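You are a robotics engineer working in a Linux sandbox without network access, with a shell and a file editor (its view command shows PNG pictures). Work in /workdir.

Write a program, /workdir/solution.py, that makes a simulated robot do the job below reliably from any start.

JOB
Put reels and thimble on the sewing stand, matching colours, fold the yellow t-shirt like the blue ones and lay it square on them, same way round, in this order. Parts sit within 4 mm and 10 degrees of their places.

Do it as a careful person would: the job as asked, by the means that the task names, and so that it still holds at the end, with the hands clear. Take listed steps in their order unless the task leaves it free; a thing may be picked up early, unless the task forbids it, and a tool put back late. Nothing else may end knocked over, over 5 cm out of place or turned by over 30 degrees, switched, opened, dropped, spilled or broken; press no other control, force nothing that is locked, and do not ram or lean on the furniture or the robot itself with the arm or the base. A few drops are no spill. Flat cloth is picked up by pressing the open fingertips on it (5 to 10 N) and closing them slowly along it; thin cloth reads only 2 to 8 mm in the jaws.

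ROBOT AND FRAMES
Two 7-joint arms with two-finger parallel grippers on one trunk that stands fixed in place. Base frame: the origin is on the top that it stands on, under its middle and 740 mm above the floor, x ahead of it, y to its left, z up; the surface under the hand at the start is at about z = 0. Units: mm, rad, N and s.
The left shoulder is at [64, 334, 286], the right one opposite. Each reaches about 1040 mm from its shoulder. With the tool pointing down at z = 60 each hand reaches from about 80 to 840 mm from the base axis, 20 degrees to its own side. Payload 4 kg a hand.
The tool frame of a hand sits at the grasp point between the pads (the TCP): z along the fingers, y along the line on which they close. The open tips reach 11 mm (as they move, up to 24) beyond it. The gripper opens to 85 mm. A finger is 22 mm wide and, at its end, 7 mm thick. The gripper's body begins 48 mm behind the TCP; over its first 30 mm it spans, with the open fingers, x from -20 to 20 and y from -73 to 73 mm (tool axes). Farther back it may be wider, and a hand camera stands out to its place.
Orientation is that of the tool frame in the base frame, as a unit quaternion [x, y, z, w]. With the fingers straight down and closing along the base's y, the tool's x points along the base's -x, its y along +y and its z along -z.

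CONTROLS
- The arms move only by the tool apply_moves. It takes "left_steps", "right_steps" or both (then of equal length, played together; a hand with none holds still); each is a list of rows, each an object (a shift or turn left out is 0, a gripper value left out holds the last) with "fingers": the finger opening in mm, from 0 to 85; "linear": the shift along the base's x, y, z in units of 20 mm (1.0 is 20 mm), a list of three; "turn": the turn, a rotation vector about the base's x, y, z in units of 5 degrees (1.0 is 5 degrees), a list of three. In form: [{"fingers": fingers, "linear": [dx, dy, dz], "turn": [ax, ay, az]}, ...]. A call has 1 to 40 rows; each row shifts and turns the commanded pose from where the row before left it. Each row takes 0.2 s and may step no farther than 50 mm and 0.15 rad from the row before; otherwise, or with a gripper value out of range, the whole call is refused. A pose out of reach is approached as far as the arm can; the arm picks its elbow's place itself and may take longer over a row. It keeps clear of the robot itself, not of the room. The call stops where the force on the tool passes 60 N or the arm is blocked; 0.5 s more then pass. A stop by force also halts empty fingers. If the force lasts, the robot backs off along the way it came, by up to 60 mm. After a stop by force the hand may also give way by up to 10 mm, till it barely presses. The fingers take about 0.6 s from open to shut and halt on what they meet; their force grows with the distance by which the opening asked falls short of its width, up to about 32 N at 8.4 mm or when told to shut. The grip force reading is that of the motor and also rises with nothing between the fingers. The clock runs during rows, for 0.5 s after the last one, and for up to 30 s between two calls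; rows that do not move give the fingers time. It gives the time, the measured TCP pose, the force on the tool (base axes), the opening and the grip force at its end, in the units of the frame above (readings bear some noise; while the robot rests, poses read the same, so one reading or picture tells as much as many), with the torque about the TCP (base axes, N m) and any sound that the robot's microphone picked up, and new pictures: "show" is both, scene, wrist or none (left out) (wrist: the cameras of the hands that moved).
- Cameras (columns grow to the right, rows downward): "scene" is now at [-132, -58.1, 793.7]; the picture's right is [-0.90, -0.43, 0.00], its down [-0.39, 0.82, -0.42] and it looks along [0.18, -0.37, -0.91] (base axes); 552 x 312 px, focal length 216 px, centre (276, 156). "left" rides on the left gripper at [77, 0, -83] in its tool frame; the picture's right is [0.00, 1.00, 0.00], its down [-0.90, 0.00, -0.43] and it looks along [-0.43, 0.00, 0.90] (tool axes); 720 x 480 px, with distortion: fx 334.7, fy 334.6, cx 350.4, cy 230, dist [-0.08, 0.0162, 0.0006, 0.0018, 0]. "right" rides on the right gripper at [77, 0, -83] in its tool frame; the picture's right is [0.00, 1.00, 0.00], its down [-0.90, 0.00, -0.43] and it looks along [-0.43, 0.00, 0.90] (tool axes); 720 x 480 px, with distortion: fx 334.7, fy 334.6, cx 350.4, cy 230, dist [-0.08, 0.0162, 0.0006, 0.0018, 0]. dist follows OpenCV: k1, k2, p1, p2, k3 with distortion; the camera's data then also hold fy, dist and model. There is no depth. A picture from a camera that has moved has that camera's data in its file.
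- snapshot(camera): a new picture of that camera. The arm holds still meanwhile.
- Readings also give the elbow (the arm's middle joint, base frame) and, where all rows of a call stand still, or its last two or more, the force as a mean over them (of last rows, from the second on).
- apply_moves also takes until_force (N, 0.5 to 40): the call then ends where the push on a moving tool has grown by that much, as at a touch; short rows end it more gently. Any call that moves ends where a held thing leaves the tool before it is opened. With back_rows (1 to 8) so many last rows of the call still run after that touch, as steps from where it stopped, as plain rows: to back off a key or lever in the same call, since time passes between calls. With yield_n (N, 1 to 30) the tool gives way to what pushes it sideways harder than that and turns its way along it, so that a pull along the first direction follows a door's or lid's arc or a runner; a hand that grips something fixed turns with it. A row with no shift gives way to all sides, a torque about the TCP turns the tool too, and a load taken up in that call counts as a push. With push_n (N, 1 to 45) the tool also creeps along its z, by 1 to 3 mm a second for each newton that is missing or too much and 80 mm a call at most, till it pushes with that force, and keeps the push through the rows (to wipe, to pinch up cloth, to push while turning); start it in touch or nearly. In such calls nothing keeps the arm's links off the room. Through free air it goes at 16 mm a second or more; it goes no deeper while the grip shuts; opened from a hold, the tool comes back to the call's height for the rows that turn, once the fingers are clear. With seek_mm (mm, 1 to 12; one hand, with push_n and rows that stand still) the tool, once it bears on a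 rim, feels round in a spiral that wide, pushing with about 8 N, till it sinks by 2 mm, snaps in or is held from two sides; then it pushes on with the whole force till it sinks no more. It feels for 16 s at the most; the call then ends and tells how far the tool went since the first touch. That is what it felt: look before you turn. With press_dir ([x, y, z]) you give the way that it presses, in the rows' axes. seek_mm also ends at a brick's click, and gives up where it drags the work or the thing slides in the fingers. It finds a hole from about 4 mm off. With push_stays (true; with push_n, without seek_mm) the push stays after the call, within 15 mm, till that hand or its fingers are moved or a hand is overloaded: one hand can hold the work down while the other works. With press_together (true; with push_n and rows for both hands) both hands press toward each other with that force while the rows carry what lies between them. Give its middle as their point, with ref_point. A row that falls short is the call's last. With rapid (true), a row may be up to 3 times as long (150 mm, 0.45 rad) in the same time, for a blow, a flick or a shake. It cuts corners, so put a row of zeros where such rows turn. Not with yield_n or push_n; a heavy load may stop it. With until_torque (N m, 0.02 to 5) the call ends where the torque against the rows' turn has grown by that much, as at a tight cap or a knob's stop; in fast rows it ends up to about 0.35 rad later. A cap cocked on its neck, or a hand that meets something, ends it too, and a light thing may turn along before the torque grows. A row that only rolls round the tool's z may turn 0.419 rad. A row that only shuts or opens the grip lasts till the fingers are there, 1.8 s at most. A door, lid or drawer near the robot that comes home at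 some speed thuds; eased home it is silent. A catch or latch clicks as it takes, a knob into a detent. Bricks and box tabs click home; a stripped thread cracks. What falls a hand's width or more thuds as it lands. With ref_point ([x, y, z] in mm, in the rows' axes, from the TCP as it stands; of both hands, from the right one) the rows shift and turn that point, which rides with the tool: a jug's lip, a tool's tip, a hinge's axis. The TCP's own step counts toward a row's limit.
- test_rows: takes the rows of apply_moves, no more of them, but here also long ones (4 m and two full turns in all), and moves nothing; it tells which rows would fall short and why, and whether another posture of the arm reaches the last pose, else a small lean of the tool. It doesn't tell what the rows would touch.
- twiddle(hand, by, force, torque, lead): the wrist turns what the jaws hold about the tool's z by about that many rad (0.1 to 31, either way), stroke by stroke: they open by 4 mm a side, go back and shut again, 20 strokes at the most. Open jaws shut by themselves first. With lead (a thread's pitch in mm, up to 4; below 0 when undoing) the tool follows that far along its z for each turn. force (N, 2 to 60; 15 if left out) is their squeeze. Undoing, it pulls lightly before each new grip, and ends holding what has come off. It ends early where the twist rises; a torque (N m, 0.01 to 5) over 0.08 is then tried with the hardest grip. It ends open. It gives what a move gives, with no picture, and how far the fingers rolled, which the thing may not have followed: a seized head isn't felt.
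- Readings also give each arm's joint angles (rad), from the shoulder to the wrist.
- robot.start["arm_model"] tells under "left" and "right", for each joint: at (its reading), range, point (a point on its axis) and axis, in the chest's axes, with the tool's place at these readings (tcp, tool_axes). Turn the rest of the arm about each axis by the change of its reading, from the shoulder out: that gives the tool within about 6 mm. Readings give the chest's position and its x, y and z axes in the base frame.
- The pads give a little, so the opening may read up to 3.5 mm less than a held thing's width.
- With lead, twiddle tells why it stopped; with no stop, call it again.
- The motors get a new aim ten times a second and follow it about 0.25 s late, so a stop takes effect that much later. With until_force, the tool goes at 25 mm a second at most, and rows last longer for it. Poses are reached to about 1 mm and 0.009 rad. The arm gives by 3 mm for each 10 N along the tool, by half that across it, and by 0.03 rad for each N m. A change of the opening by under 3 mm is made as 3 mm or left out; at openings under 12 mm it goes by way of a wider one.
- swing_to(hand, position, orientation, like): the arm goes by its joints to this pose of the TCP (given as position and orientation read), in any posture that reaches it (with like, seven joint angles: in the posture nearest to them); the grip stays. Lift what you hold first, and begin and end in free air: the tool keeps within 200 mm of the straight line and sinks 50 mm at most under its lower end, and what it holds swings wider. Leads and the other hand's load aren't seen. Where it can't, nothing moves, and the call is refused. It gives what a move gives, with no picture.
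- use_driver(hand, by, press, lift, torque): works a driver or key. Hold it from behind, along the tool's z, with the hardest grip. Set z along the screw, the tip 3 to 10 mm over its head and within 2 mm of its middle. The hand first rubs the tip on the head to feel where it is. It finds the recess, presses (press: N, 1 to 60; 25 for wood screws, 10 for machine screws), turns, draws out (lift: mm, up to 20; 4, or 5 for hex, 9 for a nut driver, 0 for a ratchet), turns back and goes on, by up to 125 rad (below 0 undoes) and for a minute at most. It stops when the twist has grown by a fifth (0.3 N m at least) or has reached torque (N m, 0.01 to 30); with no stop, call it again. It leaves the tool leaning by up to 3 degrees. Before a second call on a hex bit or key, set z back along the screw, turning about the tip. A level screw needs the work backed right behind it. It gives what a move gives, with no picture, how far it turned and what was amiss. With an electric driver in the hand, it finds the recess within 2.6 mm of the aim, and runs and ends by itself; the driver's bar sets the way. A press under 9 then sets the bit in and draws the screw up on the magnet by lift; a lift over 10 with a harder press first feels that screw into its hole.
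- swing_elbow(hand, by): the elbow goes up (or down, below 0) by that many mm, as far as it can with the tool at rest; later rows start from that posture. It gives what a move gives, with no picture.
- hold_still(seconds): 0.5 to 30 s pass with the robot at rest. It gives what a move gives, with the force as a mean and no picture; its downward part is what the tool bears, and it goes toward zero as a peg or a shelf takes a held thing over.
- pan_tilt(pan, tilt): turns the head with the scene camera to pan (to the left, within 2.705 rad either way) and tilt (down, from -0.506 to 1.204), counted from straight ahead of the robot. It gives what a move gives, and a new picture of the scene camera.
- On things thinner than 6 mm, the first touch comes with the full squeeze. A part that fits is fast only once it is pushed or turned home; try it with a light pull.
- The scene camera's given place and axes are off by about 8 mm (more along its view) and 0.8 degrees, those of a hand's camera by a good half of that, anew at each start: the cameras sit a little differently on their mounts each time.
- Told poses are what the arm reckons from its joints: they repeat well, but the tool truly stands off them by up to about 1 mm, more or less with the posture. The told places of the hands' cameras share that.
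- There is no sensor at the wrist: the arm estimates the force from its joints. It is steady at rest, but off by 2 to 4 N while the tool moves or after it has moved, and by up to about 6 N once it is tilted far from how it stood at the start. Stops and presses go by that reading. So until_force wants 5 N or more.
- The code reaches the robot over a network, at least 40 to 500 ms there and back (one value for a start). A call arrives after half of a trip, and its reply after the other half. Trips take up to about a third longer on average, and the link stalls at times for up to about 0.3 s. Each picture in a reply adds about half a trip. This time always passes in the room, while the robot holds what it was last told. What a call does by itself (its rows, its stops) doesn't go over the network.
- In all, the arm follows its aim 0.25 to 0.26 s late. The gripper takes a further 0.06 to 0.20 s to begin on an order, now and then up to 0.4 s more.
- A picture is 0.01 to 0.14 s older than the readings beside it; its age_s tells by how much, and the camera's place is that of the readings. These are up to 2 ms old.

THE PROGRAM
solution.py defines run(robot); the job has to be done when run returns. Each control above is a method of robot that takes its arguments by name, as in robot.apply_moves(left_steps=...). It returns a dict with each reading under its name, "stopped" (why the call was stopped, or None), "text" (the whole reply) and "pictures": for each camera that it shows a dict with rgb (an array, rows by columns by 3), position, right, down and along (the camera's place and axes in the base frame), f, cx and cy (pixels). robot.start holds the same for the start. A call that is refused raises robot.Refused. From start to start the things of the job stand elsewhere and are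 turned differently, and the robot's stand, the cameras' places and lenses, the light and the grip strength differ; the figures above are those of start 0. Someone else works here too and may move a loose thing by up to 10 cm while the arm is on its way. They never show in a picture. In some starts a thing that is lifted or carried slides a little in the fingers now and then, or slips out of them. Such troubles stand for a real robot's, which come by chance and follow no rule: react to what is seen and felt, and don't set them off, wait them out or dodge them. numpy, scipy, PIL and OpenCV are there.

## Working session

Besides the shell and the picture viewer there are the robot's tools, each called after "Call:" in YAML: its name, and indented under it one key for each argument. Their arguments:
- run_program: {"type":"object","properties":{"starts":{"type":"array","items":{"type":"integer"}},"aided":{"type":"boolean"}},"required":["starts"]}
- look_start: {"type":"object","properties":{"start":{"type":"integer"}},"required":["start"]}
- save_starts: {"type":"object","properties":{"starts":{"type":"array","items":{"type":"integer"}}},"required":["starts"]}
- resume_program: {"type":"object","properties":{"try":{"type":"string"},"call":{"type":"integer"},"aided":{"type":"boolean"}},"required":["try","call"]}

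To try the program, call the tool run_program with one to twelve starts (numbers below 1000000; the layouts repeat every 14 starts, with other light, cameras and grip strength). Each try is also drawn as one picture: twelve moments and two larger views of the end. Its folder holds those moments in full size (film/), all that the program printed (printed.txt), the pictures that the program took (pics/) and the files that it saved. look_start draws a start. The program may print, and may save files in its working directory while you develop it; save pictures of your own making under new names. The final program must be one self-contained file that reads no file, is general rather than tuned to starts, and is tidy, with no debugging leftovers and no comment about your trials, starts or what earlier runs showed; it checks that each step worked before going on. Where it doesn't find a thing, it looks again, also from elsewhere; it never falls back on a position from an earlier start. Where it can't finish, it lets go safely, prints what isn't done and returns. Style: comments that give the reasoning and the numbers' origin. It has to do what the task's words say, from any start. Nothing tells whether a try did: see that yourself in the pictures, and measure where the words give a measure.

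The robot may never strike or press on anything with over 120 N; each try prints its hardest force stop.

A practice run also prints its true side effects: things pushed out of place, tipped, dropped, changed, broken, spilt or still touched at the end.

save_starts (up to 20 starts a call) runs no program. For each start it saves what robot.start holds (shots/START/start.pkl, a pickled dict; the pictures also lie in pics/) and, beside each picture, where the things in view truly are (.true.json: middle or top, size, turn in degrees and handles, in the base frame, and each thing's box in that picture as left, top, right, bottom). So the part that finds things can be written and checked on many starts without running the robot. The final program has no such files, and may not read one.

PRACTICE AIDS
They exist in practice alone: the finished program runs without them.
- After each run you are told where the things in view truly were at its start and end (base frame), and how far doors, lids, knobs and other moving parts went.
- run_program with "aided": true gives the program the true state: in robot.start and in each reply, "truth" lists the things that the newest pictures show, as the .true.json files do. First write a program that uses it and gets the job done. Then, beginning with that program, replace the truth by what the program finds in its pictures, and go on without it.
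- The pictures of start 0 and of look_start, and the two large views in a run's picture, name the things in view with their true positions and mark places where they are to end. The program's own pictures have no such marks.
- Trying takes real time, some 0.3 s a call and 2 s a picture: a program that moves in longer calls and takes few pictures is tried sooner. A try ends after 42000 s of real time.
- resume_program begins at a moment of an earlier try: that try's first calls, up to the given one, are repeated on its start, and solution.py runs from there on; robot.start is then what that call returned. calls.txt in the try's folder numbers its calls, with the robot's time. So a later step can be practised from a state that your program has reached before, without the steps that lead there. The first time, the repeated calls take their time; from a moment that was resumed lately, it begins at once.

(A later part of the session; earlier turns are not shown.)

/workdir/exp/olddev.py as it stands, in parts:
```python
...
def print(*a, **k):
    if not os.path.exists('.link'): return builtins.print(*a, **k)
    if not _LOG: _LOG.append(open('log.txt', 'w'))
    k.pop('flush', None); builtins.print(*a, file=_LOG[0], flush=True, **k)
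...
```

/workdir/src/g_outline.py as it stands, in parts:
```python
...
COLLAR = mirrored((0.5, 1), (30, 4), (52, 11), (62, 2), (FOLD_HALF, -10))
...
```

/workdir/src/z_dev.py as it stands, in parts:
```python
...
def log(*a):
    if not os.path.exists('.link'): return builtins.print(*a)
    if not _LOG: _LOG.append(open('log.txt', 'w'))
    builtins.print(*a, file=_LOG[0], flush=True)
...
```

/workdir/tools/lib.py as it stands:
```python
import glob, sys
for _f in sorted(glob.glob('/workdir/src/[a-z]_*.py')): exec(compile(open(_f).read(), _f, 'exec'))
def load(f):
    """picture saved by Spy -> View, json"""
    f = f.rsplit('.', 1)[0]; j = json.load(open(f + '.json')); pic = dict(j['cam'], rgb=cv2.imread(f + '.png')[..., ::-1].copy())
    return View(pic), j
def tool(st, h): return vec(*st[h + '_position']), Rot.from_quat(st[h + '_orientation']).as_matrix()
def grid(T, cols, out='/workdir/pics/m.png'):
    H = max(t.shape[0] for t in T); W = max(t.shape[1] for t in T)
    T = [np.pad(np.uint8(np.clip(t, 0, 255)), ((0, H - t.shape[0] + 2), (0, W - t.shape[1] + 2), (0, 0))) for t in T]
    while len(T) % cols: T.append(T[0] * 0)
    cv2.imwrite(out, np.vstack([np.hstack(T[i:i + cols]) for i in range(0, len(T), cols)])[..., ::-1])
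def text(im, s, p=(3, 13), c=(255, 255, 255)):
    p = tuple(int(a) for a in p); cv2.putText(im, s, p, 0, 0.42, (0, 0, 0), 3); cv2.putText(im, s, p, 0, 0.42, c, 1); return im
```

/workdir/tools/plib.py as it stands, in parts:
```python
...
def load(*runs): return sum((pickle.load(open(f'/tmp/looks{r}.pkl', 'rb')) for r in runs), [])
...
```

View /workdir/pics/m.png

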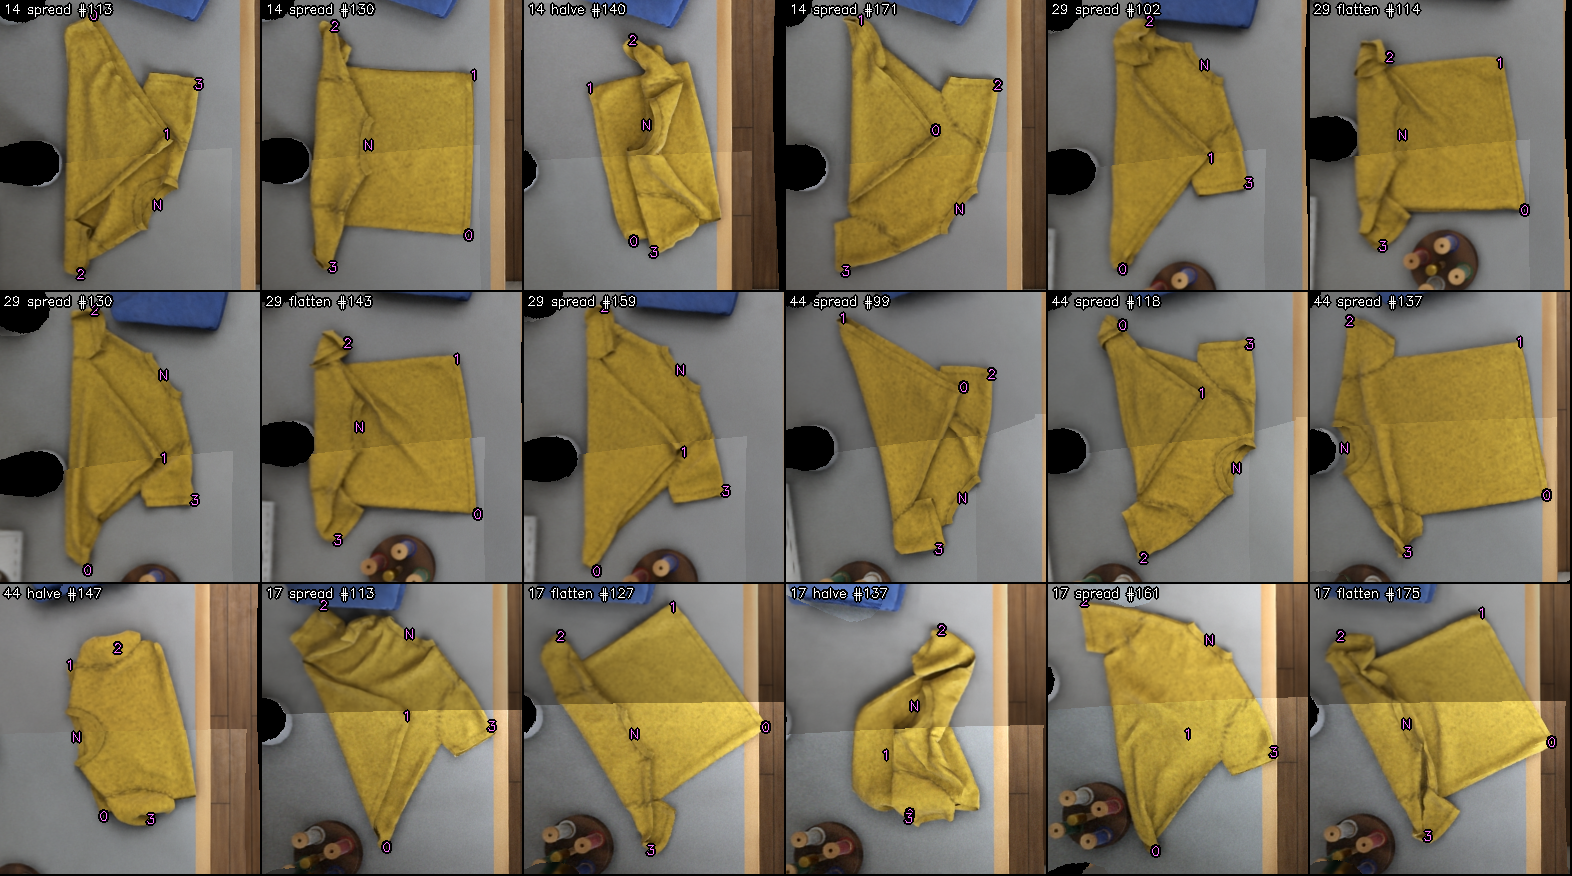

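```bash
cd /workdir && cat > tools/st.sh <<'EOF'
#!/bin/bash
r=$1; shift
for s in "$@"; do echo == $s; grep -E "STAGE|LENGTH|CUFFS|HEM|HALVED|TROUBLE|COLLAR|CHOSEN|NEAT|PUSH" /workdir/runs/${r}_start$s/log.txt | sed -E 's/\{.lean.*//; s/^ +//; s/  +/ /g; s/\.[0-9]( |\])/\1/g; s/(COLLAR[^;]*);.*/\1/; s/(HALVED[^[]*)\[.*/\1/' | cut -c1-110 | tr '\n' '|' | sed 's/|STAGE /\n/g'; echo; done
EOF
chmod +x tools/st.sh; COLS=6 CELL=2.0 HALF=260,290 python3 tools/ortho.py 022 spread,flatten,halve,after 18 19 174 21 50 37 38 25; tools/st.sh 022 18 19 21 50 37 38 25
```

```text
== 18
TROUBLE the stand is not where it was
grab 324 
spread 1449 |LENGTH 423|LENGTH 453|LENGTH 471|COLLAR [ 140 -219. 25] 0.71 -0.004|HEM [ 382. -354 77] 0.24 73164.0
spread 3410 |LENGTH 525|COLLAR [ 381 -258 315] 0.63 -0.001|HEM [ 371 -414 63] 0.28 68368.0
spread 4042 |LENGTH 481|LENGTH 491|
== 19
TROUBLE stopped in row 8 (left hand): the held thing left the tool; the commanded pose is now the measured one|TROUBLE the right hand did not get where it should|TROUBLE the white part is not where it was
push 466 |PUSH left 74 [ 0 -1. -0. ] [np.float64(0.0), np.float64(0.02), np.float64(0.02), np.float64(0.02), np.float64(
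grab 494 
spread 1144 |LENGTH 505|COLLAR [ 122 -153 100] 0.89 -0.016
flatten 2003 |CUFFS -1 {'left': [-201, -43], 'right': [210, -70]}
spread 2074 |LENGTH 489|COLLAR [ 130 -336 107] 0.68 -0.008|HEM [ 407 -155 95] 0.86 110240.0
halve 3000 |CHOSEN 36 [1 1] [342 -1 0. ]|TROUBLE the right hand did not get where it should
grab 4078 
spread 4362 |LENGTH 473|
== 21
TROUBLE the blue part is not where it was
grab 305 
spread 1444 |LENGTH 414|LENGTH 399|LENGTH 477|COLLAR [106 318 81] 0.58 0.015|HEM [252 159 56] 0.27 80264.0
spread 3824 |LENGTH 484|LENGTH 484|LENGTH 487|COLLAR [ 79 236 80] 0.64 0.002|HEM [243 446 139] 0.36 77164.0|
== 50
TROUBLE the white part is not where it was|TROUBLE stopped in row 10 (right hand): the held thing left the tool; the commanded pose is now the measured o
grab 470 
spread 1703 |TROUBLE the right elbow went up on the far side of its shoulder
grab 2881 
spread 3807 |LENGTH 463|LENGTH 498|COLLAR [ 326 -345 261] 0.71 -0.008|HEM [ 267 -446 34] 0 82004.0
spread 4407 |LENGTH 558|
== 37
TROUBLE stopped in row 7 (right hand): the held thing left the tool; the commanded pose is now the measured on
grab 360 
spread 1211 |LENGTH 425|LENGTH 420|LENGTH 476|COLLAR [ 430 -413 231. ] 1.67 0.047|HALVED 350 0.856 46 |HEM [ 495 -314 83] 0.34 117828.0
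flatten 3198 |CUFFS 1 {'left': [185, -85], 'right': [-198, -69]}
spread 3271 |LENGTH 502|COLLAR [ 428 -435 239] 1.68 0.007
flatten 3973 |CUFFS -1 {'left': [-199, -71], 'right': [194, -77]}|CHOSEN 0 -0.55|LENGTH 433|COLLAR [ 162 -207 100] 0.68 0.010|HEM [ 506 -279 102. ] 0.58 111824.0
halve 4251 |CHOSEN 4 [-1 -1] [ 482 -351 0. ]|COLLAR [ 493 -309 275] 0.67 -0.002|HEM [ 492 -353 87. ] 0.41 72780.0
spread 4634 |
== 38
TROUBLE the blue part is not where it was|TROUBLE stopped in row 4 (left hand): the held thing left the tool; the commanded pose is now the measured one|TROUBLE stopped in row 9 (left hand): the held thing left the tool; the commanded pose is now the measured one|TROUBLE there is no free way for the left hand|TROUBLE there is no free way for the left hand|TROUBLE the thimble part is not to be seen|TROUBLE the left hand did not get where it should|TROUBLE the right elbow went up on the far side of its shoulder
push 782 |PUSH left 176 [ 0 -0 -0. ] [np.float64(0.0), np.float64(0.0), np.float64(0.41), np.float64(0.08), np.float64(0
grab 819 
spread 1548 |LENGTH 498|COLLAR [ 276 -212 258] 1.13 0.002
flatten 2550 |CUFFS -1 {'left': [-202, -62], 'right': [191, -61]}|CHOSEN 5 -0.2|LENGTH 442|COLLAR [ 148 -144 114] 0.66 0.008|HEM [468 -34 98] 0.78 110536.0
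halve 3345 |CHOSEN 36 [1 1] [352 -1 0. ]|TROUBLE the right hand did not get where it should
grab 4150 
spread 4539 |LENGTH 516|
== 25
TROUBLE stopped in row 3 (right hand): the held thing left the tool; the commanded pose is now the measured on
grab 340 
spread 1213 |LENGTH 557|COLLAR [ 263 -507 232] 1.75 0.039|HALVED 194 0.796 4 |HEM [ 326 -410 83. ] 0 75660.0
flatten 2081 |CUFFS 1 {'left': [157, -7], 'right': [-201, -67]}
spread 2161 |LENGTH 488|COLLAR [ 112 -434 96] 0.71 0.001|HEM [ 426 -294 88] 0.89 106120.0
halve 3169 |CHOSEN 26 [-1 -1] [ 357 -347 0. ]|COLLAR [ 157 -341 87] 1.21 0.046|HALVED 211 0.022 3 
finish 3707 |CHOSEN 6 [ 1 -1] [ 278 -265 -1] [217 175 -1]|NEAT {'edges': 0.44, 'size': 0.37, 'sticking out': 0.8, 'corners': -0.3, 'collar': 0.4}
push 4326 |
```

View /workdir/pics/m.png

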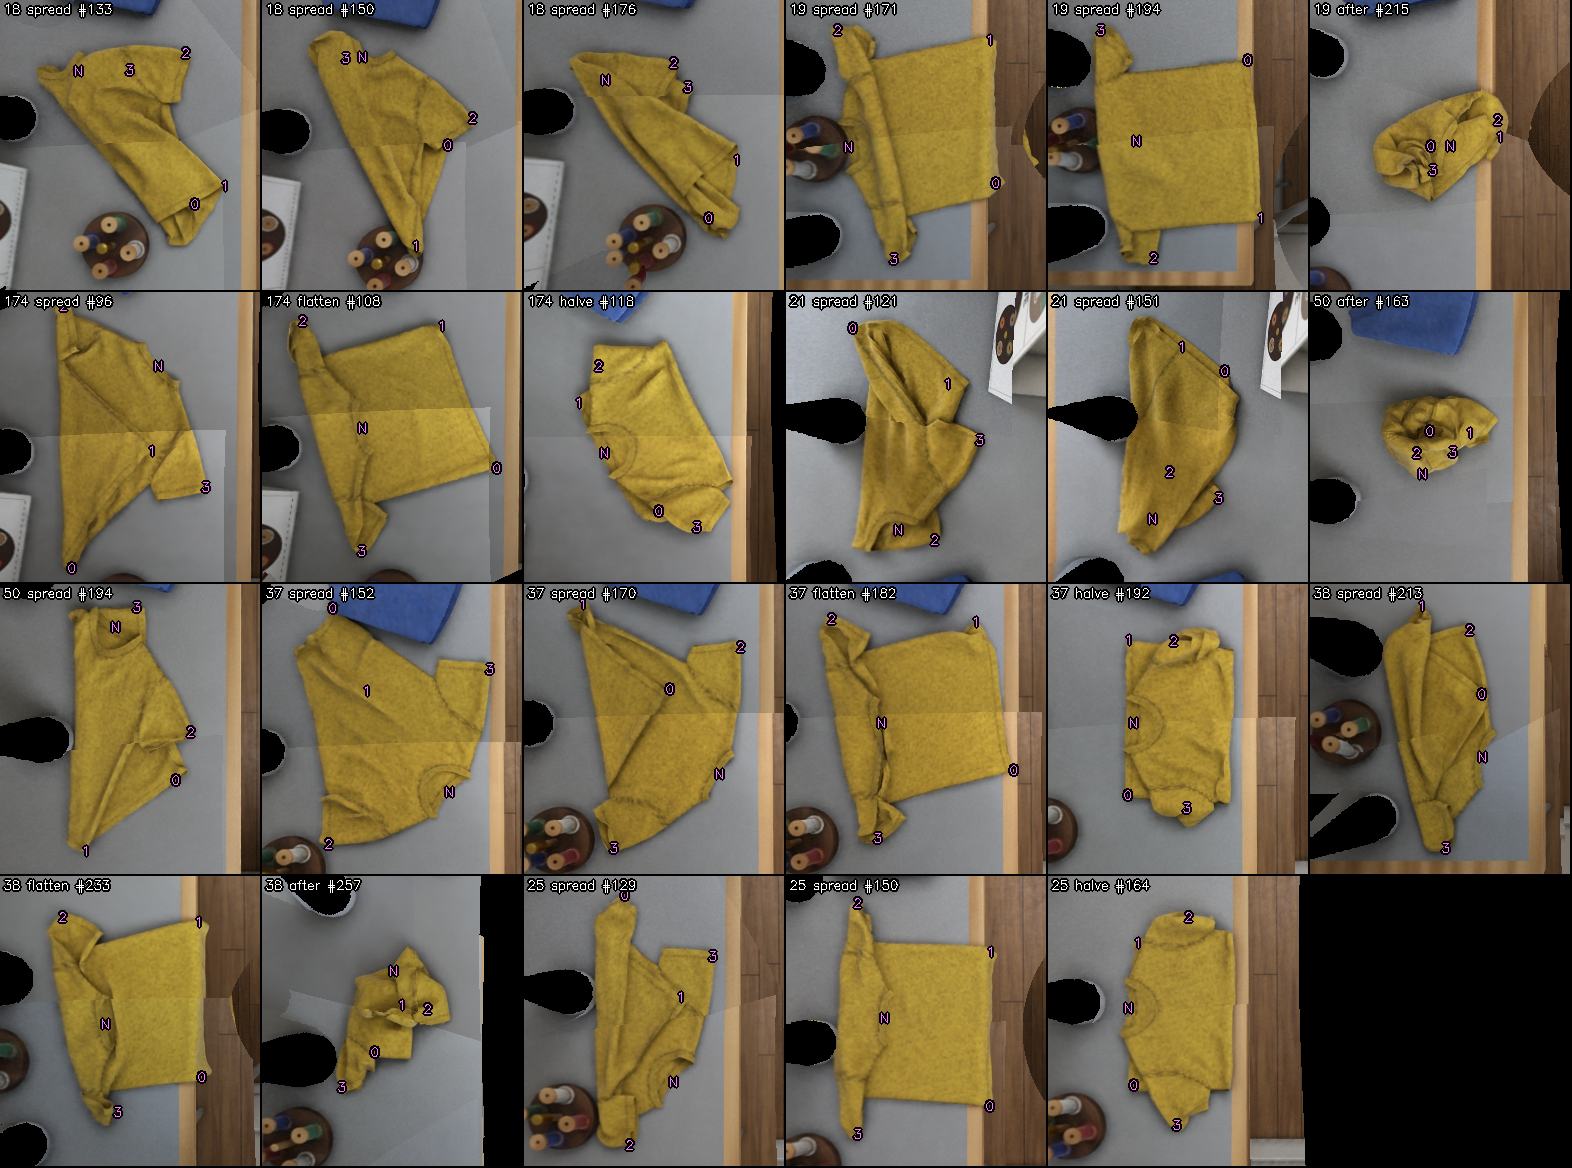

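```bash
cd /workdir && cat > tools/speed.py <<'EOF'
import sys, re, glob, numpy as np
for run in sys.argv[1:]:
    out = []
    for d in sorted(glob.glob(f'/workdir/runs/{run}_start*')):
        try: L = open(d + '/log.txt').read()
        except: continue
        m = np.array(re.findall(r'#\d+ (?:trail|stretch|spread) \d+ t\d+ \+(\S+) r(\d+)', L), float)
        if len(m): out.append('/'.join(str(int(x[:, 1].sum() / x[:, 0].sum())) for x in np.array_split(m, min(3, len(m)))))
    print(run, len(out), *out)
EOF
python3 tools/speed.py 010 015 016 017 018 019 020 021 022; for s in 19 38; do grep -v " pic " runs/022_start$s/log.txt | sed -n '/STAGE halve/,/STAGE grab/p' | sed -E 's/ F\[[^]]*\]//g' | cut -c1-420; done
```

```text
010 0
015 11 34/30/15 25/19/9 23/18/24 36/20/20 28/15/17 34/23/19 18/17/18 32/23/19 30/27/16 31/19/19 20/15/9
016 0
017 0
018 11 19/26/21 18/15/22 15/22/13 22/18/20 15/17/18 16/17/12 19/14/22 21/17/22 23/10/22 17/18/19 20/25/20
019 12 19/14/14 17/13/11 17/12/11 17/13/11 18/15/11 16/12/11 17/13/12 16/14/11 19/13/11 19/15/10 17/16/12 16/14/12
020 12 14/10/10 17/12/12 12/11/8 13/10/8 16/10/8 12/8/7 14/10/10 15/10/9 11/9/7 20/11/11 13/8/7 13/10/7
021 11 14/11/9 10/10/10 10/10/9 12/11/10 13/10/9 11/10/9 12/9/9 10/10/10 10/10/8 11/9/10 12/10/10
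022 12 29/14/9 32/12/9 31/24/26 28/17/10 27/18/11 34/17/9 29/21/21 41/20/10 29/20/14 29/19/11 30/23/19 43/9/10
   STAGE halve 3000 {'lean': 0.0, 'open': 36, 'half': 80, 'slack': 2, 'mid': 33, 'last': 22, 'hem': 218, 'out': 205, 'least': 1.5}
   OPTION [342.5  -1.5  90. ] [20.1  5.7 10.3]
   OPTION [342.5  58.5 103.4] [21.9  5.8  8.4]
   OPTION [342.5 -46.5  76.6] [23.1  4.3  8.6]
   CHOSEN 36.1 [1.6 1.6] [342.5  -1.5   0. ]
#196 take 10 t528 +23.6 r15 l:[328,9,341] w32.9 q[0.9,0.3,0.0,1.5,-0.0,1.4,-2.1] r:[471,-242,151] w32.9 q[0.1,0.5,-0.2,1.7,0.1,1.0,0.8]  
#197 take 10 t531 +2.7 r2 l:[175,-26,217] w32.9 q[1.2,0.3,-0.0,1.9,-0.0,1.0,-2.9] r:[212,-325,214] w32.9 q[-0.2,0.2,-0.3,2.1,0.0,1.4,1.6]  
#198 pinch 11 t534 +3.1 r3 l:[176,-33,56] w32.9 q[1.0,0.5,-0.2,2.4,-0.2,-0.1,-2.6] r:[201,-301,52] w32.9 q[1.0,0.8,-0.1,2.4,0.6,0.8,-0.2]  
#199 pinch 12 t542 +7.8 r287 l:[176,-33,36] w4.8 q[0.9,0.6,-0.3,2.4,-0.3,-0.2,-2.5] r:[202,-301,36] w4.1 q[1.0,0.8,-0.1,2.4,0.7,0.7,-0.2]  
#200 lay 14 t546 +4.1 r128 l:[218,72,268] w4.8 q[1.1,0.2,0.1,1.8,-0.0,1.4,-2.6] r:[230,-189,266] w3.7 q[0.1,0.3,-0.7,1.9,0.1,1.5,0.7]  
#201 lay 14 t548 +2.3 r67 l:[102,110,261] w4.4 q[1.1,0.2,0.1,1.9,-0.2,1.5,-2.7] r:[114,-153,260] w3.7 q[0.3,0.2,-0.8,2.0,-0.1,1.5,0.5]  ['right hand out of reach, approached as far as the arm can: row 9 (row 9: the arm would meet the other arm; short by 10.0 mm and 0.14 rad)']
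#202 raise_elbow:swing_elbow 0 t549 +0.9 r27 r:[115,-153,260] w3.7 q[0.3,0.2,-0.8,2.0,-0.1,1.5,0.5]  ['right hand out of reach, approached as far as the arm can: row 1']
#203 lay 14 t553 +4.4 r130 l:[218,73,268] w4.4 q[1.1,0.2,0.2,1.8,-0.0,1.4,-2.6] r:[230,-192,267] w3.3 q[0.2,0.3,-0.6,1.9,0.1,1.5,0.8]  
#204 lay 14 t556 +2.3 r75 l:[103,111,260] w4.4 q[1.2,0.2,0.2,1.9,-0.2,1.5,-2.7] r:[115,-155,260] w3.3 q[0.3,0.2,-0.7,2.0,-0.1,1.5,0.5]  ['right hand out of reach, approached as far as the arm can: row 9 (row 9: the arm would meet the other arm; short by 10.0 mm and 0.14 rad)']
   TROUBLE the right hand did not get where it should
#205 put_down 1 t557 +1.2 r36 r:[115,-155,260] w30.3 q[0.3,0.2,-0.7,2.0,-0.1,1.5,0.5]  
#206 unjam 2 t561 +3.9 r49 r:[126,-119,313] w30.3 q[0.0,0.9,-1.8,1.8,0.3,1.7,-0.5]  ['right hand out of reach, approached as far as the arm can: row 2 (row 2: the arm would meet the other arm; short by 22.0 mm and 0.0 rad)']
#207 swing_to REFUSED it found no way there; nothing moved
#208 unjam 2 t562 +0.8 r8 r:[126,-120,313] w30.3 q[0.0,0.9,-1.8,1.8,0.3,1.7,-0.5]  ['right hand out of reach, approached as far as the arm can: row 1 (row 1: the arm would meet the other arm; short by 43.0 mm and 0.0 rad)']
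#209 unjam:swing_to 0 t568 +6.3 r65 r:[508,-375,380] w30.3 q[-0.1,0.3,-0.0,1.2,0.0,1.6,-0.0]  
#210 unjam 2 t569 +1.1 r13 l:[112,62,331] w4.4 q[1.2,0.2,0.1,1.6,-0.3,1.7,-2.7]  
#211 unjam:swing_to 0 t578 +8.6 r70 l:[508,375,380] w4.1 q[-0.1,0.3,0.0,1.2,-0.0,1.6,0.0]  
#212 persist 15 t581 +3.9 r38 l:[237,122,70] w4.1 q[0.7,0.4,-0.1,2.4,0.1,0.4,-1.0] r:[238,-116,300] w30.3 q[0.6,0.2,-0.3,1.7,0.0,1.6,-0.9]  
#213 let_go 1 t582 +0.9 r13 l:[238,123,70] w30.0 q[0.7,0.4,-0.1,2.4,0.1,0.4,-1.0] r:[238,-116,300] w30.3 q[0.6,0.2,-0.3,1.7,0.0,1.6,-0.9]  
#214 let_go 3 t584 +1.2 r12 l:[238,123,150] w30.0 q[0.7,0.2,-0.2,2.3,0.1,0.7,-0.9] r:[249,-103,376] w30.3 q[0.6,0.2,-0.3,1.4,0.0,1.8,-0.9]  
#215 overlook 7 t586 +2.0 r9 l:[319,143,380] w85.1 q[0.5,0.2,-0.1,1.4,0.0,1.8,-0.7] r:[320,-137,381] w85.1 q[0.4,0.2,-0.2,1.4,0.0,1.8,-0.7]  
#216 overlook 4 t588 +2.5 r3 l:[358,292,381] w85.1 q[0.1,0.2,0.0,1.4,-0.0,1.9,-0.1] r:[358,12,381] w85.1 q[0.7,0.4,-0.3,1.2,0.1,1.6,-0.9]  
#217 overlook 3 t590 +2.1 r2 l:[463,297,381] w85.1 q[0.1,0.2,0.0,1.4,-0.0,1.6,-0.1] r:[463,18,382] w85.1 q[0.6,0.6,-0.2,0.9,0.1,1.7,-0.8]  
#218 make_way 5 t593 +2.9 r2 r:[491,-196,379] w85.1 q[0.1,0.3,-0.3,1.2,0.1,1.6,-0.1]  
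#219 look_from 7 t596 +2.9 r2 l:[550,187,132] w85.1 q[0.2,0.9,-0.0,1.0,-0.1,1.6,-0.2]  
   SHIRT [[275, 150, 27], [414, 168, 5], [410, 202, -56], [280, 102, 30]] [314, 150, 33] 0.25 87.0
   STAGE grab 4078 
   STAGE halve 3345 {'lean': 0.0, 'open': 36, 'half': 80, 'slack': 2, 'mid': 33, 'last': 22, 'hem': 218, 'out': 205, 'least': 1.5}
   OPTION [352.5  -1.5  90. ] [15.9  3.8 16.9]
   OPTION [337.5  58.5 103.4] [22.   3.  11.6]
   OPTION [337.5 -61.5  76.6] [22.1  2.8 11.7]
   OPTION [322.5 118.5 116.7] [31.5  2.6  2.4]
   OPTION [ 322.5 -106.5   63.3] [31.8  4.   0.8]
   CHOSEN 36.6 [1.6 1.6] [352.5  -1.5   0. ]
#235 take 10 t858 +30.7 r20 l:[347,112,342] w32.8 q[0.7,0.2,0.0,1.5,0.0,1.6,-1.9] r:[496,-115,153] w33.6 q[0.4,0.7,-0.2,1.5,0.1,1.2,0.7]  
#236 take 10 t862 +3.8 r3 l:[232,80,217] w32.8 q[0.9,0.2,-0.0,1.9,0.0,1.1,-2.7] r:[280,-212,217] w33.6 q[0.2,0.3,-0.4,2.0,0.1,1.3,1.1]  
#237 pinch 5 t864 +2.2 r2 l:[233,63,57] w32.8 q[1.0,0.5,0.0,2.3,0.0,0.4,-2.7] r:[272,-194,56] w33.6 q[0.5,0.5,-0.3,2.4,0.6,0.4,0.4]  
#238 pinch 12 t873 +9.6 r287 l:[234,63,34] w2.8 q[1.0,0.6,0.0,2.3,-0.0,0.3,-2.7] r:[273,-194,36] w3.2 q[0.6,0.5,-0.2,2.4,0.7,0.3,0.3]  
#239 lay 10 t877 +3.3 r100 l:[181,96,269] w2.8 q[1.1,0.2,-0.0,1.8,0.0,1.5,-2.8] r:[201,-152,268] w3.2 q[0.3,0.3,-0.6,1.8,-0.0,1.6,0.6]  
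#240 lay 10 t878 +1.8 r28 l:[107,113,262] w2.8 q[1.1,0.2,0.0,1.9,-0.2,1.5,-2.8] r:[122,-138,261] w3.2 q[0.4,0.3,-0.6,1.9,-0.1,1.5,0.5]  ['right hand out of reach, approached as far as the arm can: row 4 (row 4: the arm would meet the other arm; short by 9.0 mm and 0.14 rad)']
#241 raise_elbow:swing_elbow 0 t881 +2.3 r25 r:[122,-138,261] w3.2 q[0.8,0.2,-0.1,2.0,-0.2,1.5,0.6]  ['right hand out of reach, approached as far as the arm can: row 1']
#242 lay 12 t884 +3.7 r43 l:[211,90,272] w2.8 q[1.2,0.2,0.1,1.8,0.1,1.4,-2.8] r:[236,-158,271] w3.2 q[0.7,0.2,-0.0,1.8,-0.0,1.5,0.9]  
#243 lay 11 t890 +6.1 r69 l:[107,112,261] w2.8 q[1.1,0.2,0.0,1.9,-0.2,1.5,-2.8] r:[118,-137,262] w3.2 q[0.1,1.0,-1.8,1.9,0.4,1.6,-0.7]  ['right hand out of reach, approached as far as the arm can: row 5 (row 5: the arm would meet the other arm; short by 4.0 mm and 0.052 rad)']
   TROUBLE the right hand did not get where it should
#244 put_down 1 t892 +1.6 r14 r:[118,-137,262] w30.0 q[0.1,1.0,-1.8,1.9,0.4,1.6,-0.7]  
#245 unjam 2 t893 +1.3 r9 l:[108,112,262] w2.8 q[1.1,0.2,0.0,1.9,-0.2,1.5,-2.8]  ['left hand out of reach, approached as far as the arm can: row 1 (row 1: the arm would meet the other arm; short by 42.0 mm and 0.0 rad)']
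#246 swing_to REFUSED it found no way there; nothing moved
#247 unjam 2 t895 +1.7 r9 l:[108,112,262] w2.8 q[1.1,0.2,0.0,1.9,-0.2,1.5,-2.8]  ['left hand out of reach, approached as far as the arm can: row 1 (row 1: the arm would meet the other arm; short by 43.0 mm and 0.0 rad)']
#248 swing_to REFUSED it found no way there; nothing moved
#249 unjam 2 t897 +1.8 r9 l:[108,112,262] w2.8 q[1.1,0.2,0.0,1.9,-0.2,1.5,-2.8]  ['left hand out of reach, approached as far as the arm can: row 1 (row 1: the arm would meet the other arm; short by 43.0 mm and 0.0 rad)']
#250 swing_to REFUSED it found no way there; nothing moved
#251 unjam 2 t899 +1.7 r9 r:[118,-137,262] w30.0 q[0.1,1.0,-1.8,1.9,0.4,1.6,-0.7]  ['right hand out of reach, approached as far as the arm can: row 1 (row 1: the arm would meet the other arm; short by 43.0 mm and 0.0 rad)']
#252 unjam:swing_to 0 t905 +6.1 r42 r:[509,-375,379] w30.0 q[-0.1,0.3,-0.0,1.2,0.0,1.6,0.0]  
#253 persist 10 t908 +3.3 r28 l:[190,120,290] w2.4 q[0.8,0.2,-0.0,1.8,-0.2,1.6,-1.3] r:[304,-190,322] w30.0 q[0.4,0.2,-0.2,1.6,0.1,1.7,-0.7]  
#254 persist 10 t911 +3.1 r29 l:[222,122,71] w2.4 q[0.9,0.4,-0.0,2.4,-0.0,0.4,-0.9] r:[223,-116,300] w30.0 q[0.6,0.2,-0.3,1.7,0.0,1.6,-1.0]  
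#255 let_go 1 t913 +1.6 r18 l:[222,123,71] w29.6 q[0.9,0.4,-0.0,2.4,-0.0,0.4,-0.9] r:[223,-116,300] w30.0 q[0.6,0.2,-0.3,1.7,0.0,1.6,-1.0]  
#256 let_go 3 t914 +1.6 r15 l:[223,123,151] w29.6 q[0.9,0.2,-0.0,2.3,-0.0,0.7,-0.9] r:[235,-102,376] w30.0 q[0.7,0.2,-0.3,1.4,0.0,1.9,-1.0]  
#257 overlook 7 t918 +3.2 r8 l:[304,143,381] w84.8 q[0.7,0.2,0.1,1.4,-0.0,1.8,-0.6] r:[304,-136,381] w85.2 q[0.5,0.2,-0.3,1.4,0.0,1.8,-0.7]  
#258 overlook 2 t920 +2.9 r3 l:[269,220,380] w84.8 q[0.5,0.2,0.1,1.5,-0.1,2.0,-0.4] r:[269,-61,381] w85.2 q[0.7,0.2,-0.3,1.4,0.1,1.7,-1.0]  
   SHIRT [[151, 14, 2], [205, 109, 12], [256, 100, 1], [85, -55, 1]] [187, 176, 2] 0.24 87.0
   STAGE grab 4150 
```

```bash
cd /workdir && grep -v " pic " runs/022_start50/log.txt | sed -n '/STAGE grab/,/TROUBLE/p' | head -16 | sed -E 's/ F\[[^]]*\]//g' | cut -c1-300; grep -v " pic " runs/022_start38/log.txt | sed -n '1,/STAGE push/p' | grep -n -B12 -A6 "no free way" | sed -E 's/ F\[[^]]*\]//g' | cut -c1-240 | head -70
```

```text
   STAGE grab 470 
#144 make_way 8 t339 +3.6 r3 r:[340,-681,380] w85.2 q[-1.0,0.3,-0.2,1.2,0.1,1.6,-0.1]  
#145 approach 7 t342 +2.9 r2 l:[272,-325,178] w45.2 q[1.3,1.1,0.3,0.5,-0.2,1.6,-1.2]  
#146 grab 3 t344 +2.0 r35 l:[271,-324,65] w45.2 q[1.3,1.2,0.3,0.7,-0.3,1.3,-1.2]  
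#147 grab 11 t347 +3.0 r118 l:[272,-326,33] w36.8 q[1.3,1.2,0.3,0.7,-0.3,1.3,-1.2] stopped in row 11 (left hand): TOUCH 
#148 grab 1 t349 +2.4 r136 l:[271,-325,35] w6.8 q[1.3,1.2,0.3,0.7,-0.3,1.3,-1.2]  
#149 trail 8 t352 +2.4 r116 l:[273,-285,254] w6.4 q[1.3,0.9,0.3,0.6,-0.2,1.7,-1.2] r:[301,-526,256] w85.2 q[-1.0,0.2,-0.4,1.8,0.1,1.3,0.6]  
#150 trail 19 t356 +4.7 r212 l:[274,-54,187] w6.0 q[1.3,0.4,0.3,1.7,-0.1,1.0,-0.9] r:[327,-447,237] w85.2 q[-0.8,0.3,-0.5,1.9,0.1,1.3,0.3]  
#151 pinch 12 t362 +5.1 r208 r:[170,-152,55] w29.6 q[1.3,0.6,-0.2,2.4,0.8,0.6,-3.1]  
#152 pinch 12 t370 +8.8 r404 r:[170,-153,37] w2.9 q[1.7,0.6,0.2,2.4,0.6,0.4,-2.8]  
   STAGE spread 1703 
#153 trail 5 t372 +1.7 r74 r:[170,-154,261] w2.9 q[2.3,0.2,0.6,2.2,0.5,1.4,-2.5]  
#154 trail 13 t376 +3.5 r148 l:[290,-92,226] w6.0 q[1.1,0.4,0.2,1.6,-0.4,1.0,-0.7] r:[230,-265,307] w2.9 q[1.8,0.1,0.7,2.1,0.4,1.6,-1.4]  
#155 trail 13 t382 +6.2 r259 l:[298,-126,257] w6.0 q[0.8,0.6,-0.4,1.3,0.2,1.3,-1.3] r:[283,-366,343] w2.9 q[2.0,-0.8,1.4,1.7,0.3,2.0,-0.8]  
#156 raise_elbow:swing_elbow 0 t385 +3.5 r140 r:[283,-365,343] w2.9 q[2.4,-0.3,2.4,1.7,0.1,1.8,0.0]  ['right hand out of reach, approached as far as the arm can: row 1']
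   TROUBLE the right elbow went up on the far side of its shoulder
113-#110 look_from 8 t330 +3.2 r3 r:[174,-40,181] w85.2 q[0.8,0.3,-0.5,2.0,0.2,1.0,0.4]  
114-#111 look_from 8 t333 +2.6 r4 r:[132,-35,178] w85.2 q[0.8,0.4,-0.7,2.0,0.3,1.1,1.1]  
115-#112 raise_elbow:swing_elbow 0 t340 +7.3 r5 r:[132,-35,179] w85.2 q[1.0,0.3,-0.4,2.0,0.2,1.0,1.2]  ['right hand out of reach, approached as far as the arm can: row 1']
116-#113 survey 11 t344 +3.3 r3 l:[441,272,400] w85.2 q[0.5,0.3,0.6,1.3,-0.2,1.8,0.2] r:[261,-131,300] w85.2 q[0.7,0.2,-0.1,1.7,0.0,1.6,0.6]  
117-#114 survey 11 t347 +3.3 r4 l:[391,347,419] w85.2 q[0.4,0.3,0.7,1.3,-0.1,2.0,0.2] r:[390,-227,421] w85.2 q[0.4,0.3,0.3,1.2,-0.1,2.0,-0.2]  
118-#115 survey 7 t351 +3.9 r5 l:[390,631,421] w85.2 q[-0.3,0.5,0.7,0.9,-0.1,1.9,0.9] r:[390,60,421] w85.2 q[0.8,0.6,0.2,0.7,-0.3,2.0,-0.8]  
119-#116 make_way 7 t358 +7.4 r6 r:[490,-195,379] w85.2 q[0.5,0.3,0.3,1.2,-0.1,1.6,0.1]  
120-#117 raise_elbow:swing_elbow 0 t360 +2.0 r2 l:[391,631,421] w85.2 q[-0.3,0.5,0.6,0.9,-0.0,1.9,0.9]  ['left hand out of reach, approached as far as the arm can: row 1']
121-#118 look_from 14 t365 +4.6 r5 l:[316,67,182] w85.2 q[0.8,0.3,0.0,1.9,-0.1,0.9,-0.7]  
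122-#119 look_from 8 t369 +4.1 r3 l:[277,40,182] w85.2 q[0.8,0.3,-0.2,1.9,0.1,1.0,0.0]  
123-#120 look_from 7 t371 +2.4 r3 l:[243,16,181] w85.2 q[0.8,0.3,-0.4,1.9,0.2,0.9,0.7]  
124-#121 look_from 15 t384 +12.7 r10 l:[193,405,150] w85.2 q[-1.1,0.4,-0.0,2.3,-0.3,1.1,2.8]  
125:   TROUBLE there is no free way for the left hand
126-#122 look_from 22 t394 +9.5 r9 r:[-100,-161,164] w85.2 q[2.4,0.3,-0.3,2.1,0.3,1.1,-2.8]  
127-#123 survey 9 t397 +3.4 r3 l:[257,377,275] w85.2 q[-0.6,0.2,0.0,2.0,-0.3,1.5,1.6] r:[100,-192,284] w85.2 q[1.8,-0.1,0.4,2.1,0.1,1.5,-1.4]  
128-#124 survey 9 t400 +2.9 r4 l:[330,346,420] w85.2 q[-0.3,0.2,0.0,1.4,-0.2,2.0,0.2] r:[331,-227,421] w85.2 q[0.9,0.3,1.0,1.4,-0.3,2.0,0.1]  
129-#125 raise_elbow:swing_elbow 0 t402 +2.5 r2 r:[330,-226,421] w85.2 q[0.8,0.2,0.8,1.4,-0.3,2.0,-0.0]  ['right hand out of reach, approached as far as the arm can: row 1']
130-#126 survey 7 t406 +3.1 r4 l:[330,631,420] w85.2 q[-0.6,0.4,0.2,1.1,0.1,1.9,0.8] r:[330,58,421] w85.2 q[1.1,0.6,0.6,0.8,-0.5,2.0,-0.7]  
131-#127 raise_elbow:swing_elbow 0 t411 +5.4 r4 r:[330,58,421] w85.2 q[1.0,0.5,0.5,0.8,-0.4,2.0,-0.8]  ['right hand out of reach, approached as far as the arm can: row 1']
132-#128 make_way 7 t414 +3.1 r2 r:[489,-195,379] w85.2 q[0.6,0.3,0.5,1.2,-0.2,1.6,0.1]  
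133-#129 look_from 14 t419 +4.8 r5 l:[313,61,182] w85.2 q[0.6,0.3,-0.3,1.9,0.1,0.9,-0.9]  
134-#130 look_from 8 t423 +4.0 r3 l:[272,33,182] w85.2 q[0.5,0.4,-0.5,1.9,0.2,1.0,-0.2]  
135-#131 look_from 7 t425 +2.3 r3 l:[238,9,181] w85.2 q[0.5,0.4,-0.8,1.9,0.4,1.0,0.5]  
136-#132 raise_elbow:swing_elbow 0 t435 +10.1 r7 l:[238,9,181] w85.2 q[0.7,0.4,-0.6,1.9,0.3,1.0,0.6]  ['left hand out of reach, approached as far as the arm can: row 1']
137-#133 look_from 15 t440 +4.7 r5 l:[185,401,150] w85.2 q[-1.3,0.4,-0.3,2.3,-0.2,1.0,2.7]  
138:   TROUBLE there is no free way for the left hand
139-#134 look_from 23 t450 +9.7 r9 r:[-99,-161,164] w85.2 q[2.5,0.3,-0.1,2.2,0.2,1.0,-2.7]  
140-#135 survey 16 t455 +5.7 r5 l:[224,376,266] w85.2 q[-1.0,0.2,-0.3,2.1,-0.2,1.5,1.2] r:[63,-190,274] w85.2 q[1.7,0.1,0.2,2.0,-0.0,1.6,-1.1]  
141-#136 survey 16 t460 +4.2 r6 l:[279,345,419] w85.2 q[-0.6,0.1,-0.2,1.5,-0.3,2.0,-0.8] r:[279,-227,419] w85.2 q[0.7,0.1,0.7,1.5,-0.3,2.0,1.1]  
142-#137 survey 9 t464 +4.4 r6 l:[280,632,420] w85.2 q[-1.0,0.2,-0.0,1.2,0.0,1.8,-0.2] r:[280,61,420] w85.2 q[1.4,0.2,0.5,1.3,-0.1,1.5,0.2]  
143-#138 make_way 8 t471 +7.1 r5 r:[490,-196,381] w85.2 q[0.8,0.4,0.8,1.2,-0.3,1.6,0.2]  
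144-#139 look_from 17 t476 +4.8 r5 l:[178,111,150] w85.2 q[1.0,0.6,-0.4,1.9,0.3,1.4,-3.1]  
```

```bash
cd /workdir && grep -v " pic " runs/022_start38/log.txt | sed -n '62,113p' | sed -E 's/ F\[[^]]*\]//g' | cut -c1-220; python3 - <<'EOF'
import json, glob
last=None
for f in sorted(glob.glob('/workdir/runs/022_start38/v*.json')):
    j=json.load(open(f)); t=j['truth'].get('brass thimble')
    if t!=last: print(j['call'], t)
    last=t
EOF
```

```text
#61 look_from 7 t185 +2.7 r3 l:[202,-220,71] w50.4 q[1.2,0.9,-0.3,1.4,0.2,1.0,-0.3]  
#62 pick 1 t186 +1.5 r1 l:[200,-220,71] w50.4 q[1.2,0.9,-0.3,1.4,0.2,1.0,-0.3]  
#63 pick 9 t189 +2.8 r3 l:[199,-220,26] w50.4 q[1.2,0.9,-0.2,1.4,0.2,0.9,-0.3]  
#64 pick 1 t191 +2.1 r2 l:[199,-220,26] w26.0 q[1.2,0.9,-0.2,1.4,0.2,0.9,-0.3]  
#65 pick 3 t193 +1.5 r3 l:[200,-220,110] w26.0 q[1.2,0.8,-0.3,1.3,0.2,1.0,-0.3]  
#66 seat 13 t197 +4.1 r6 l:[136,-217,293] w26.0 q[0.7,0.3,-0.7,1.8,0.1,0.4,0.5]  
#67 raise_elbow:swing_elbow 0 t199 +1.9 r3 l:[136,-218,292] w26.0 q[0.9,0.3,-0.5,1.8,-0.2,0.4,0.7]  ['left hand out of reach, approached as far as the arm can: row 1']
#68 seat 13 t203 +4.5 r6 l:[22,-200,111] w26.0 q[1.4,0.8,-0.4,1.5,0.3,1.0,0.5]  
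#70 insert 2 t206 +2.5 r3 l:[19,-200,83] w26.0 q[1.4,0.8,-0.4,1.5,0.3,0.9,0.5]  
#71 insert 1 t207 +1.2 r2 l:[20,-201,84] w26.0 q[1.4,0.8,-0.4,1.5,0.3,0.9,0.5]  
#72 insert 11 t210 +3.2 r6 l:[20,-201,42] w26.0 q[1.4,0.9,-0.3,1.5,0.3,0.8,0.5]  
   DOWN [0.  0.3 0.3]
#73 let_go 2 t212 +1.8 r3 l:[20,-201,41] w40.0 q[1.4,0.9,-0.3,1.5,0.3,0.8,0.5]  
#74 let_go 4 t214 +2.0 r2 l:[20,-201,140] w40.0 q[1.4,0.7,-0.4,1.4,0.3,1.1,0.5]  
#75 make_way 1 t217 +3.3 r3 r:[508,-376,380] w85.2 q[0.2,0.3,0.4,1.2,-0.1,1.6,0.1]  
#76 look_from 13 t221 +3.8 r4 l:[242,-116,70] w40.0 q[1.1,0.7,-0.1,1.7,0.1,0.8,-0.1]  
#77 pick 1 t223 +1.4 r1 l:[241,-118,71] w40.0 q[1.1,0.7,-0.1,1.7,0.1,0.8,-0.1]  
#78 pick 9 t225 +2.8 r3 l:[241,-117,26] w40.0 q[1.1,0.8,-0.1,1.7,0.1,0.7,-0.1]  
#79 pick 1 t227 +1.6 r2 l:[241,-117,27] w19.2 q[1.1,0.8,-0.1,1.7,0.1,0.7,-0.1]  
#80 pick 3 t229 +2.3 r3 l:[240,-118,109] w19.2 q[1.1,0.6,-0.1,1.7,0.1,0.9,-0.1]  
#81 seat 6 t231 +1.8 r2 l:[87,-146,110] w8.4 q[1.4,0.6,-0.1,1.7,0.1,0.8,-0.2] stopped in row 4 (left hand): the held thing left the tool 
#82 let_go 2 t233 +1.9 r2 l:[86,-146,110] w13.2 q[1.4,0.6,-0.1,1.7,0.1,0.8,-0.2]  
#83 let_go 2 t234 +1.4 r1 l:[86,-146,140] w13.2 q[1.4,0.6,-0.1,1.6,0.1,0.9,-0.2]  
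   TROUBLE stopped in row 4 (left hand): the held thing left the tool; the commanded pose is now the measured one
#84 make_way 13 t239 +4.7 r3 l:[490,196,381] w13.2 q[0.5,0.3,0.4,1.2,-0.1,1.6,0.1]  
#85 look_from 23 t246 +6.8 r6 r:[-98,-162,164] w85.2 q[2.4,0.3,-0.3,2.2,0.3,1.1,-2.8]  
#86 look_from 6 t250 +3.7 r4 r:[-58,-146,148] w85.2 q[2.4,0.5,-0.2,2.1,0.4,1.2,-2.9]  
#87 look_from 14 t255 +5.8 r6 r:[111,-61,166] w85.2 q[0.9,0.4,-0.6,2.0,0.2,1.1,-0.4]  
#88 look_from 10 t262 +6.7 r6 r:[337,36,180] w85.2 q[0.8,0.7,-0.2,1.4,0.0,1.4,-0.9]  
#89 look_from 10 t265 +2.9 r3 r:[168,-144,115] w85.2 q[0.7,0.4,0.0,2.3,-0.3,0.8,-1.7]  
#90 look_from 12 t270 +5.0 r4 r:[320,51,153] w85.2 q[0.8,0.7,-0.3,1.3,0.2,1.4,-0.8]  
#91 look_from 12 t273 +3.4 r4 r:[99,-58,113] w85.2 q[1.0,0.6,-0.7,2.1,0.5,1.0,-0.2]  
#92 raise_elbow:swing_elbow 0 t277 +3.5 r3 r:[99,-58,113] w85.2 q[1.3,0.5,-0.3,2.1,0.3,0.9,0.1]  ['right hand out of reach, approached as far as the arm can: row 1']
#93 make_way 8 t280 +2.8 r3 r:[304,-217,247] w85.2 q[0.6,0.2,0.0,1.9,0.1,1.4,0.3]  
#94 make_way 8 t282 +2.7 r3 r:[509,-376,381] w85.2 q[0.2,0.3,0.4,1.2,-0.1,1.6,0.1]  
#95 look_from 14 t287 +4.7 r5 l:[124,-131,73] w33.2 q[1.3,1.1,-0.1,1.0,-0.1,1.7,-0.1]  
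#96 pick 1 t289 +1.5 r2 l:[125,-135,74] w33.2 q[1.3,1.1,-0.1,1.0,-0.1,1.7,-0.1]  
#97 pick 9 t291 +2.8 r2 l:[125,-135,28] w33.2 q[1.3,1.2,-0.1,1.0,-0.1,1.6,-0.1]  
#98 pick 1 t293 +1.7 r2 l:[125,-135,28] w19.2 q[1.3,1.2,-0.1,1.0,-0.1,1.6,-0.1]  
#99 pick 3 t295 +1.8 r3 l:[124,-135,113] w19.2 q[1.3,1.0,-0.1,1.0,-0.1,1.8,-0.1]  
#100 set_down 10 t298 +3.3 r5 l:[152,-101,115] w19.2 q[0.8,0.8,-0.5,1.6,-0.1,1.1,1.1]  
#101 raise_elbow:swing_elbow 0 t300 +1.9 r3 l:[152,-101,115] w19.2 q[1.0,0.8,-0.1,1.6,-0.4,1.2,1.4]  ['left hand out of reach, approached as far as the arm can: row 1']
#102 set_down 10 t303 +2.8 r4 l:[177,-81,93] w8.8 q[0.6,1.1,-0.5,1.4,-0.3,1.3,2.4] stopped in row 9 (left hand): the held thing left the tool 
#103 let_go 2 t304 +1.6 r1 l:[177,-81,92] w14.0 q[0.6,1.1,-0.5,1.4,-0.3,1.3,2.4]  ['heard: thud, thud, thud, thud']
#104 let_go 2 t306 +1.4 r2 l:[178,-81,140] w14.0 q[0.6,1.0,-0.5,1.4,-0.3,1.4,2.3]  
   TROUBLE stopped in row 9 (left hand): the held thing left the tool; the commanded pose is now the measured one
#105 look_from 23 t313 +7.4 r8 r:[-98,-161,164] w85.2 q[2.4,0.3,-0.3,2.1,0.3,1.1,-2.8]  
#106 raise_elbow:swing_elbow 0 t316 +2.6 r2 l:[177,-81,140] w14.0 q[0.7,0.9,-0.3,1.4,-0.5,1.5,2.5]  ['left hand out of reach, approached as far as the arm can: row 1']
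#107 make_way 12 t319 +3.4 r2 l:[340,64,266] w14.0 q[0.4,0.4,0.2,1.7,-0.6,1.4,1.5]  
#108 make_way 11 t322 +3.2 r3 l:[490,197,380] w14.0 q[0.6,0.3,0.5,1.2,-0.2,1.6,0.1]  
#109 look_from 16 t327 +4.8 r5 r:[216,-44,182] w85.2 q[0.9,0.3,-0.2,2.0,0.0,0.9,-0.3]  
#110 look_from 8 t330 +3.2 r3 r:[174,-40,181] w85.2 q[0.8,0.3,-0.5,2.0,0.2,1.0,0.4]  
1 {'name': 'brass thimble', 'centre': [241.0, -116.0, 12.0], 'size': [20.0, 20.0, 23.0], 'yaw': -89.0, 'tilt': 0, 'foot_top_z': [0.0, 23.0]}
85 {'name': 'brass thimble', 'centre': [118.0, -122.0, 10.0], 'size': [20.0, 20.0, 23.0], 'yaw': -168.0, 'tilt': 88, 'foot_top_z': [-4.0, 23.0]}
105 {'name': 'brass thimble', 'centre': [1624.0, -247.0, -730.0], 'size': [20.0, 20.0, 23.0], 'yaw': -122.0, 'tilt': 88, 'foot_top_z': [-744.0, -717.0]}
```

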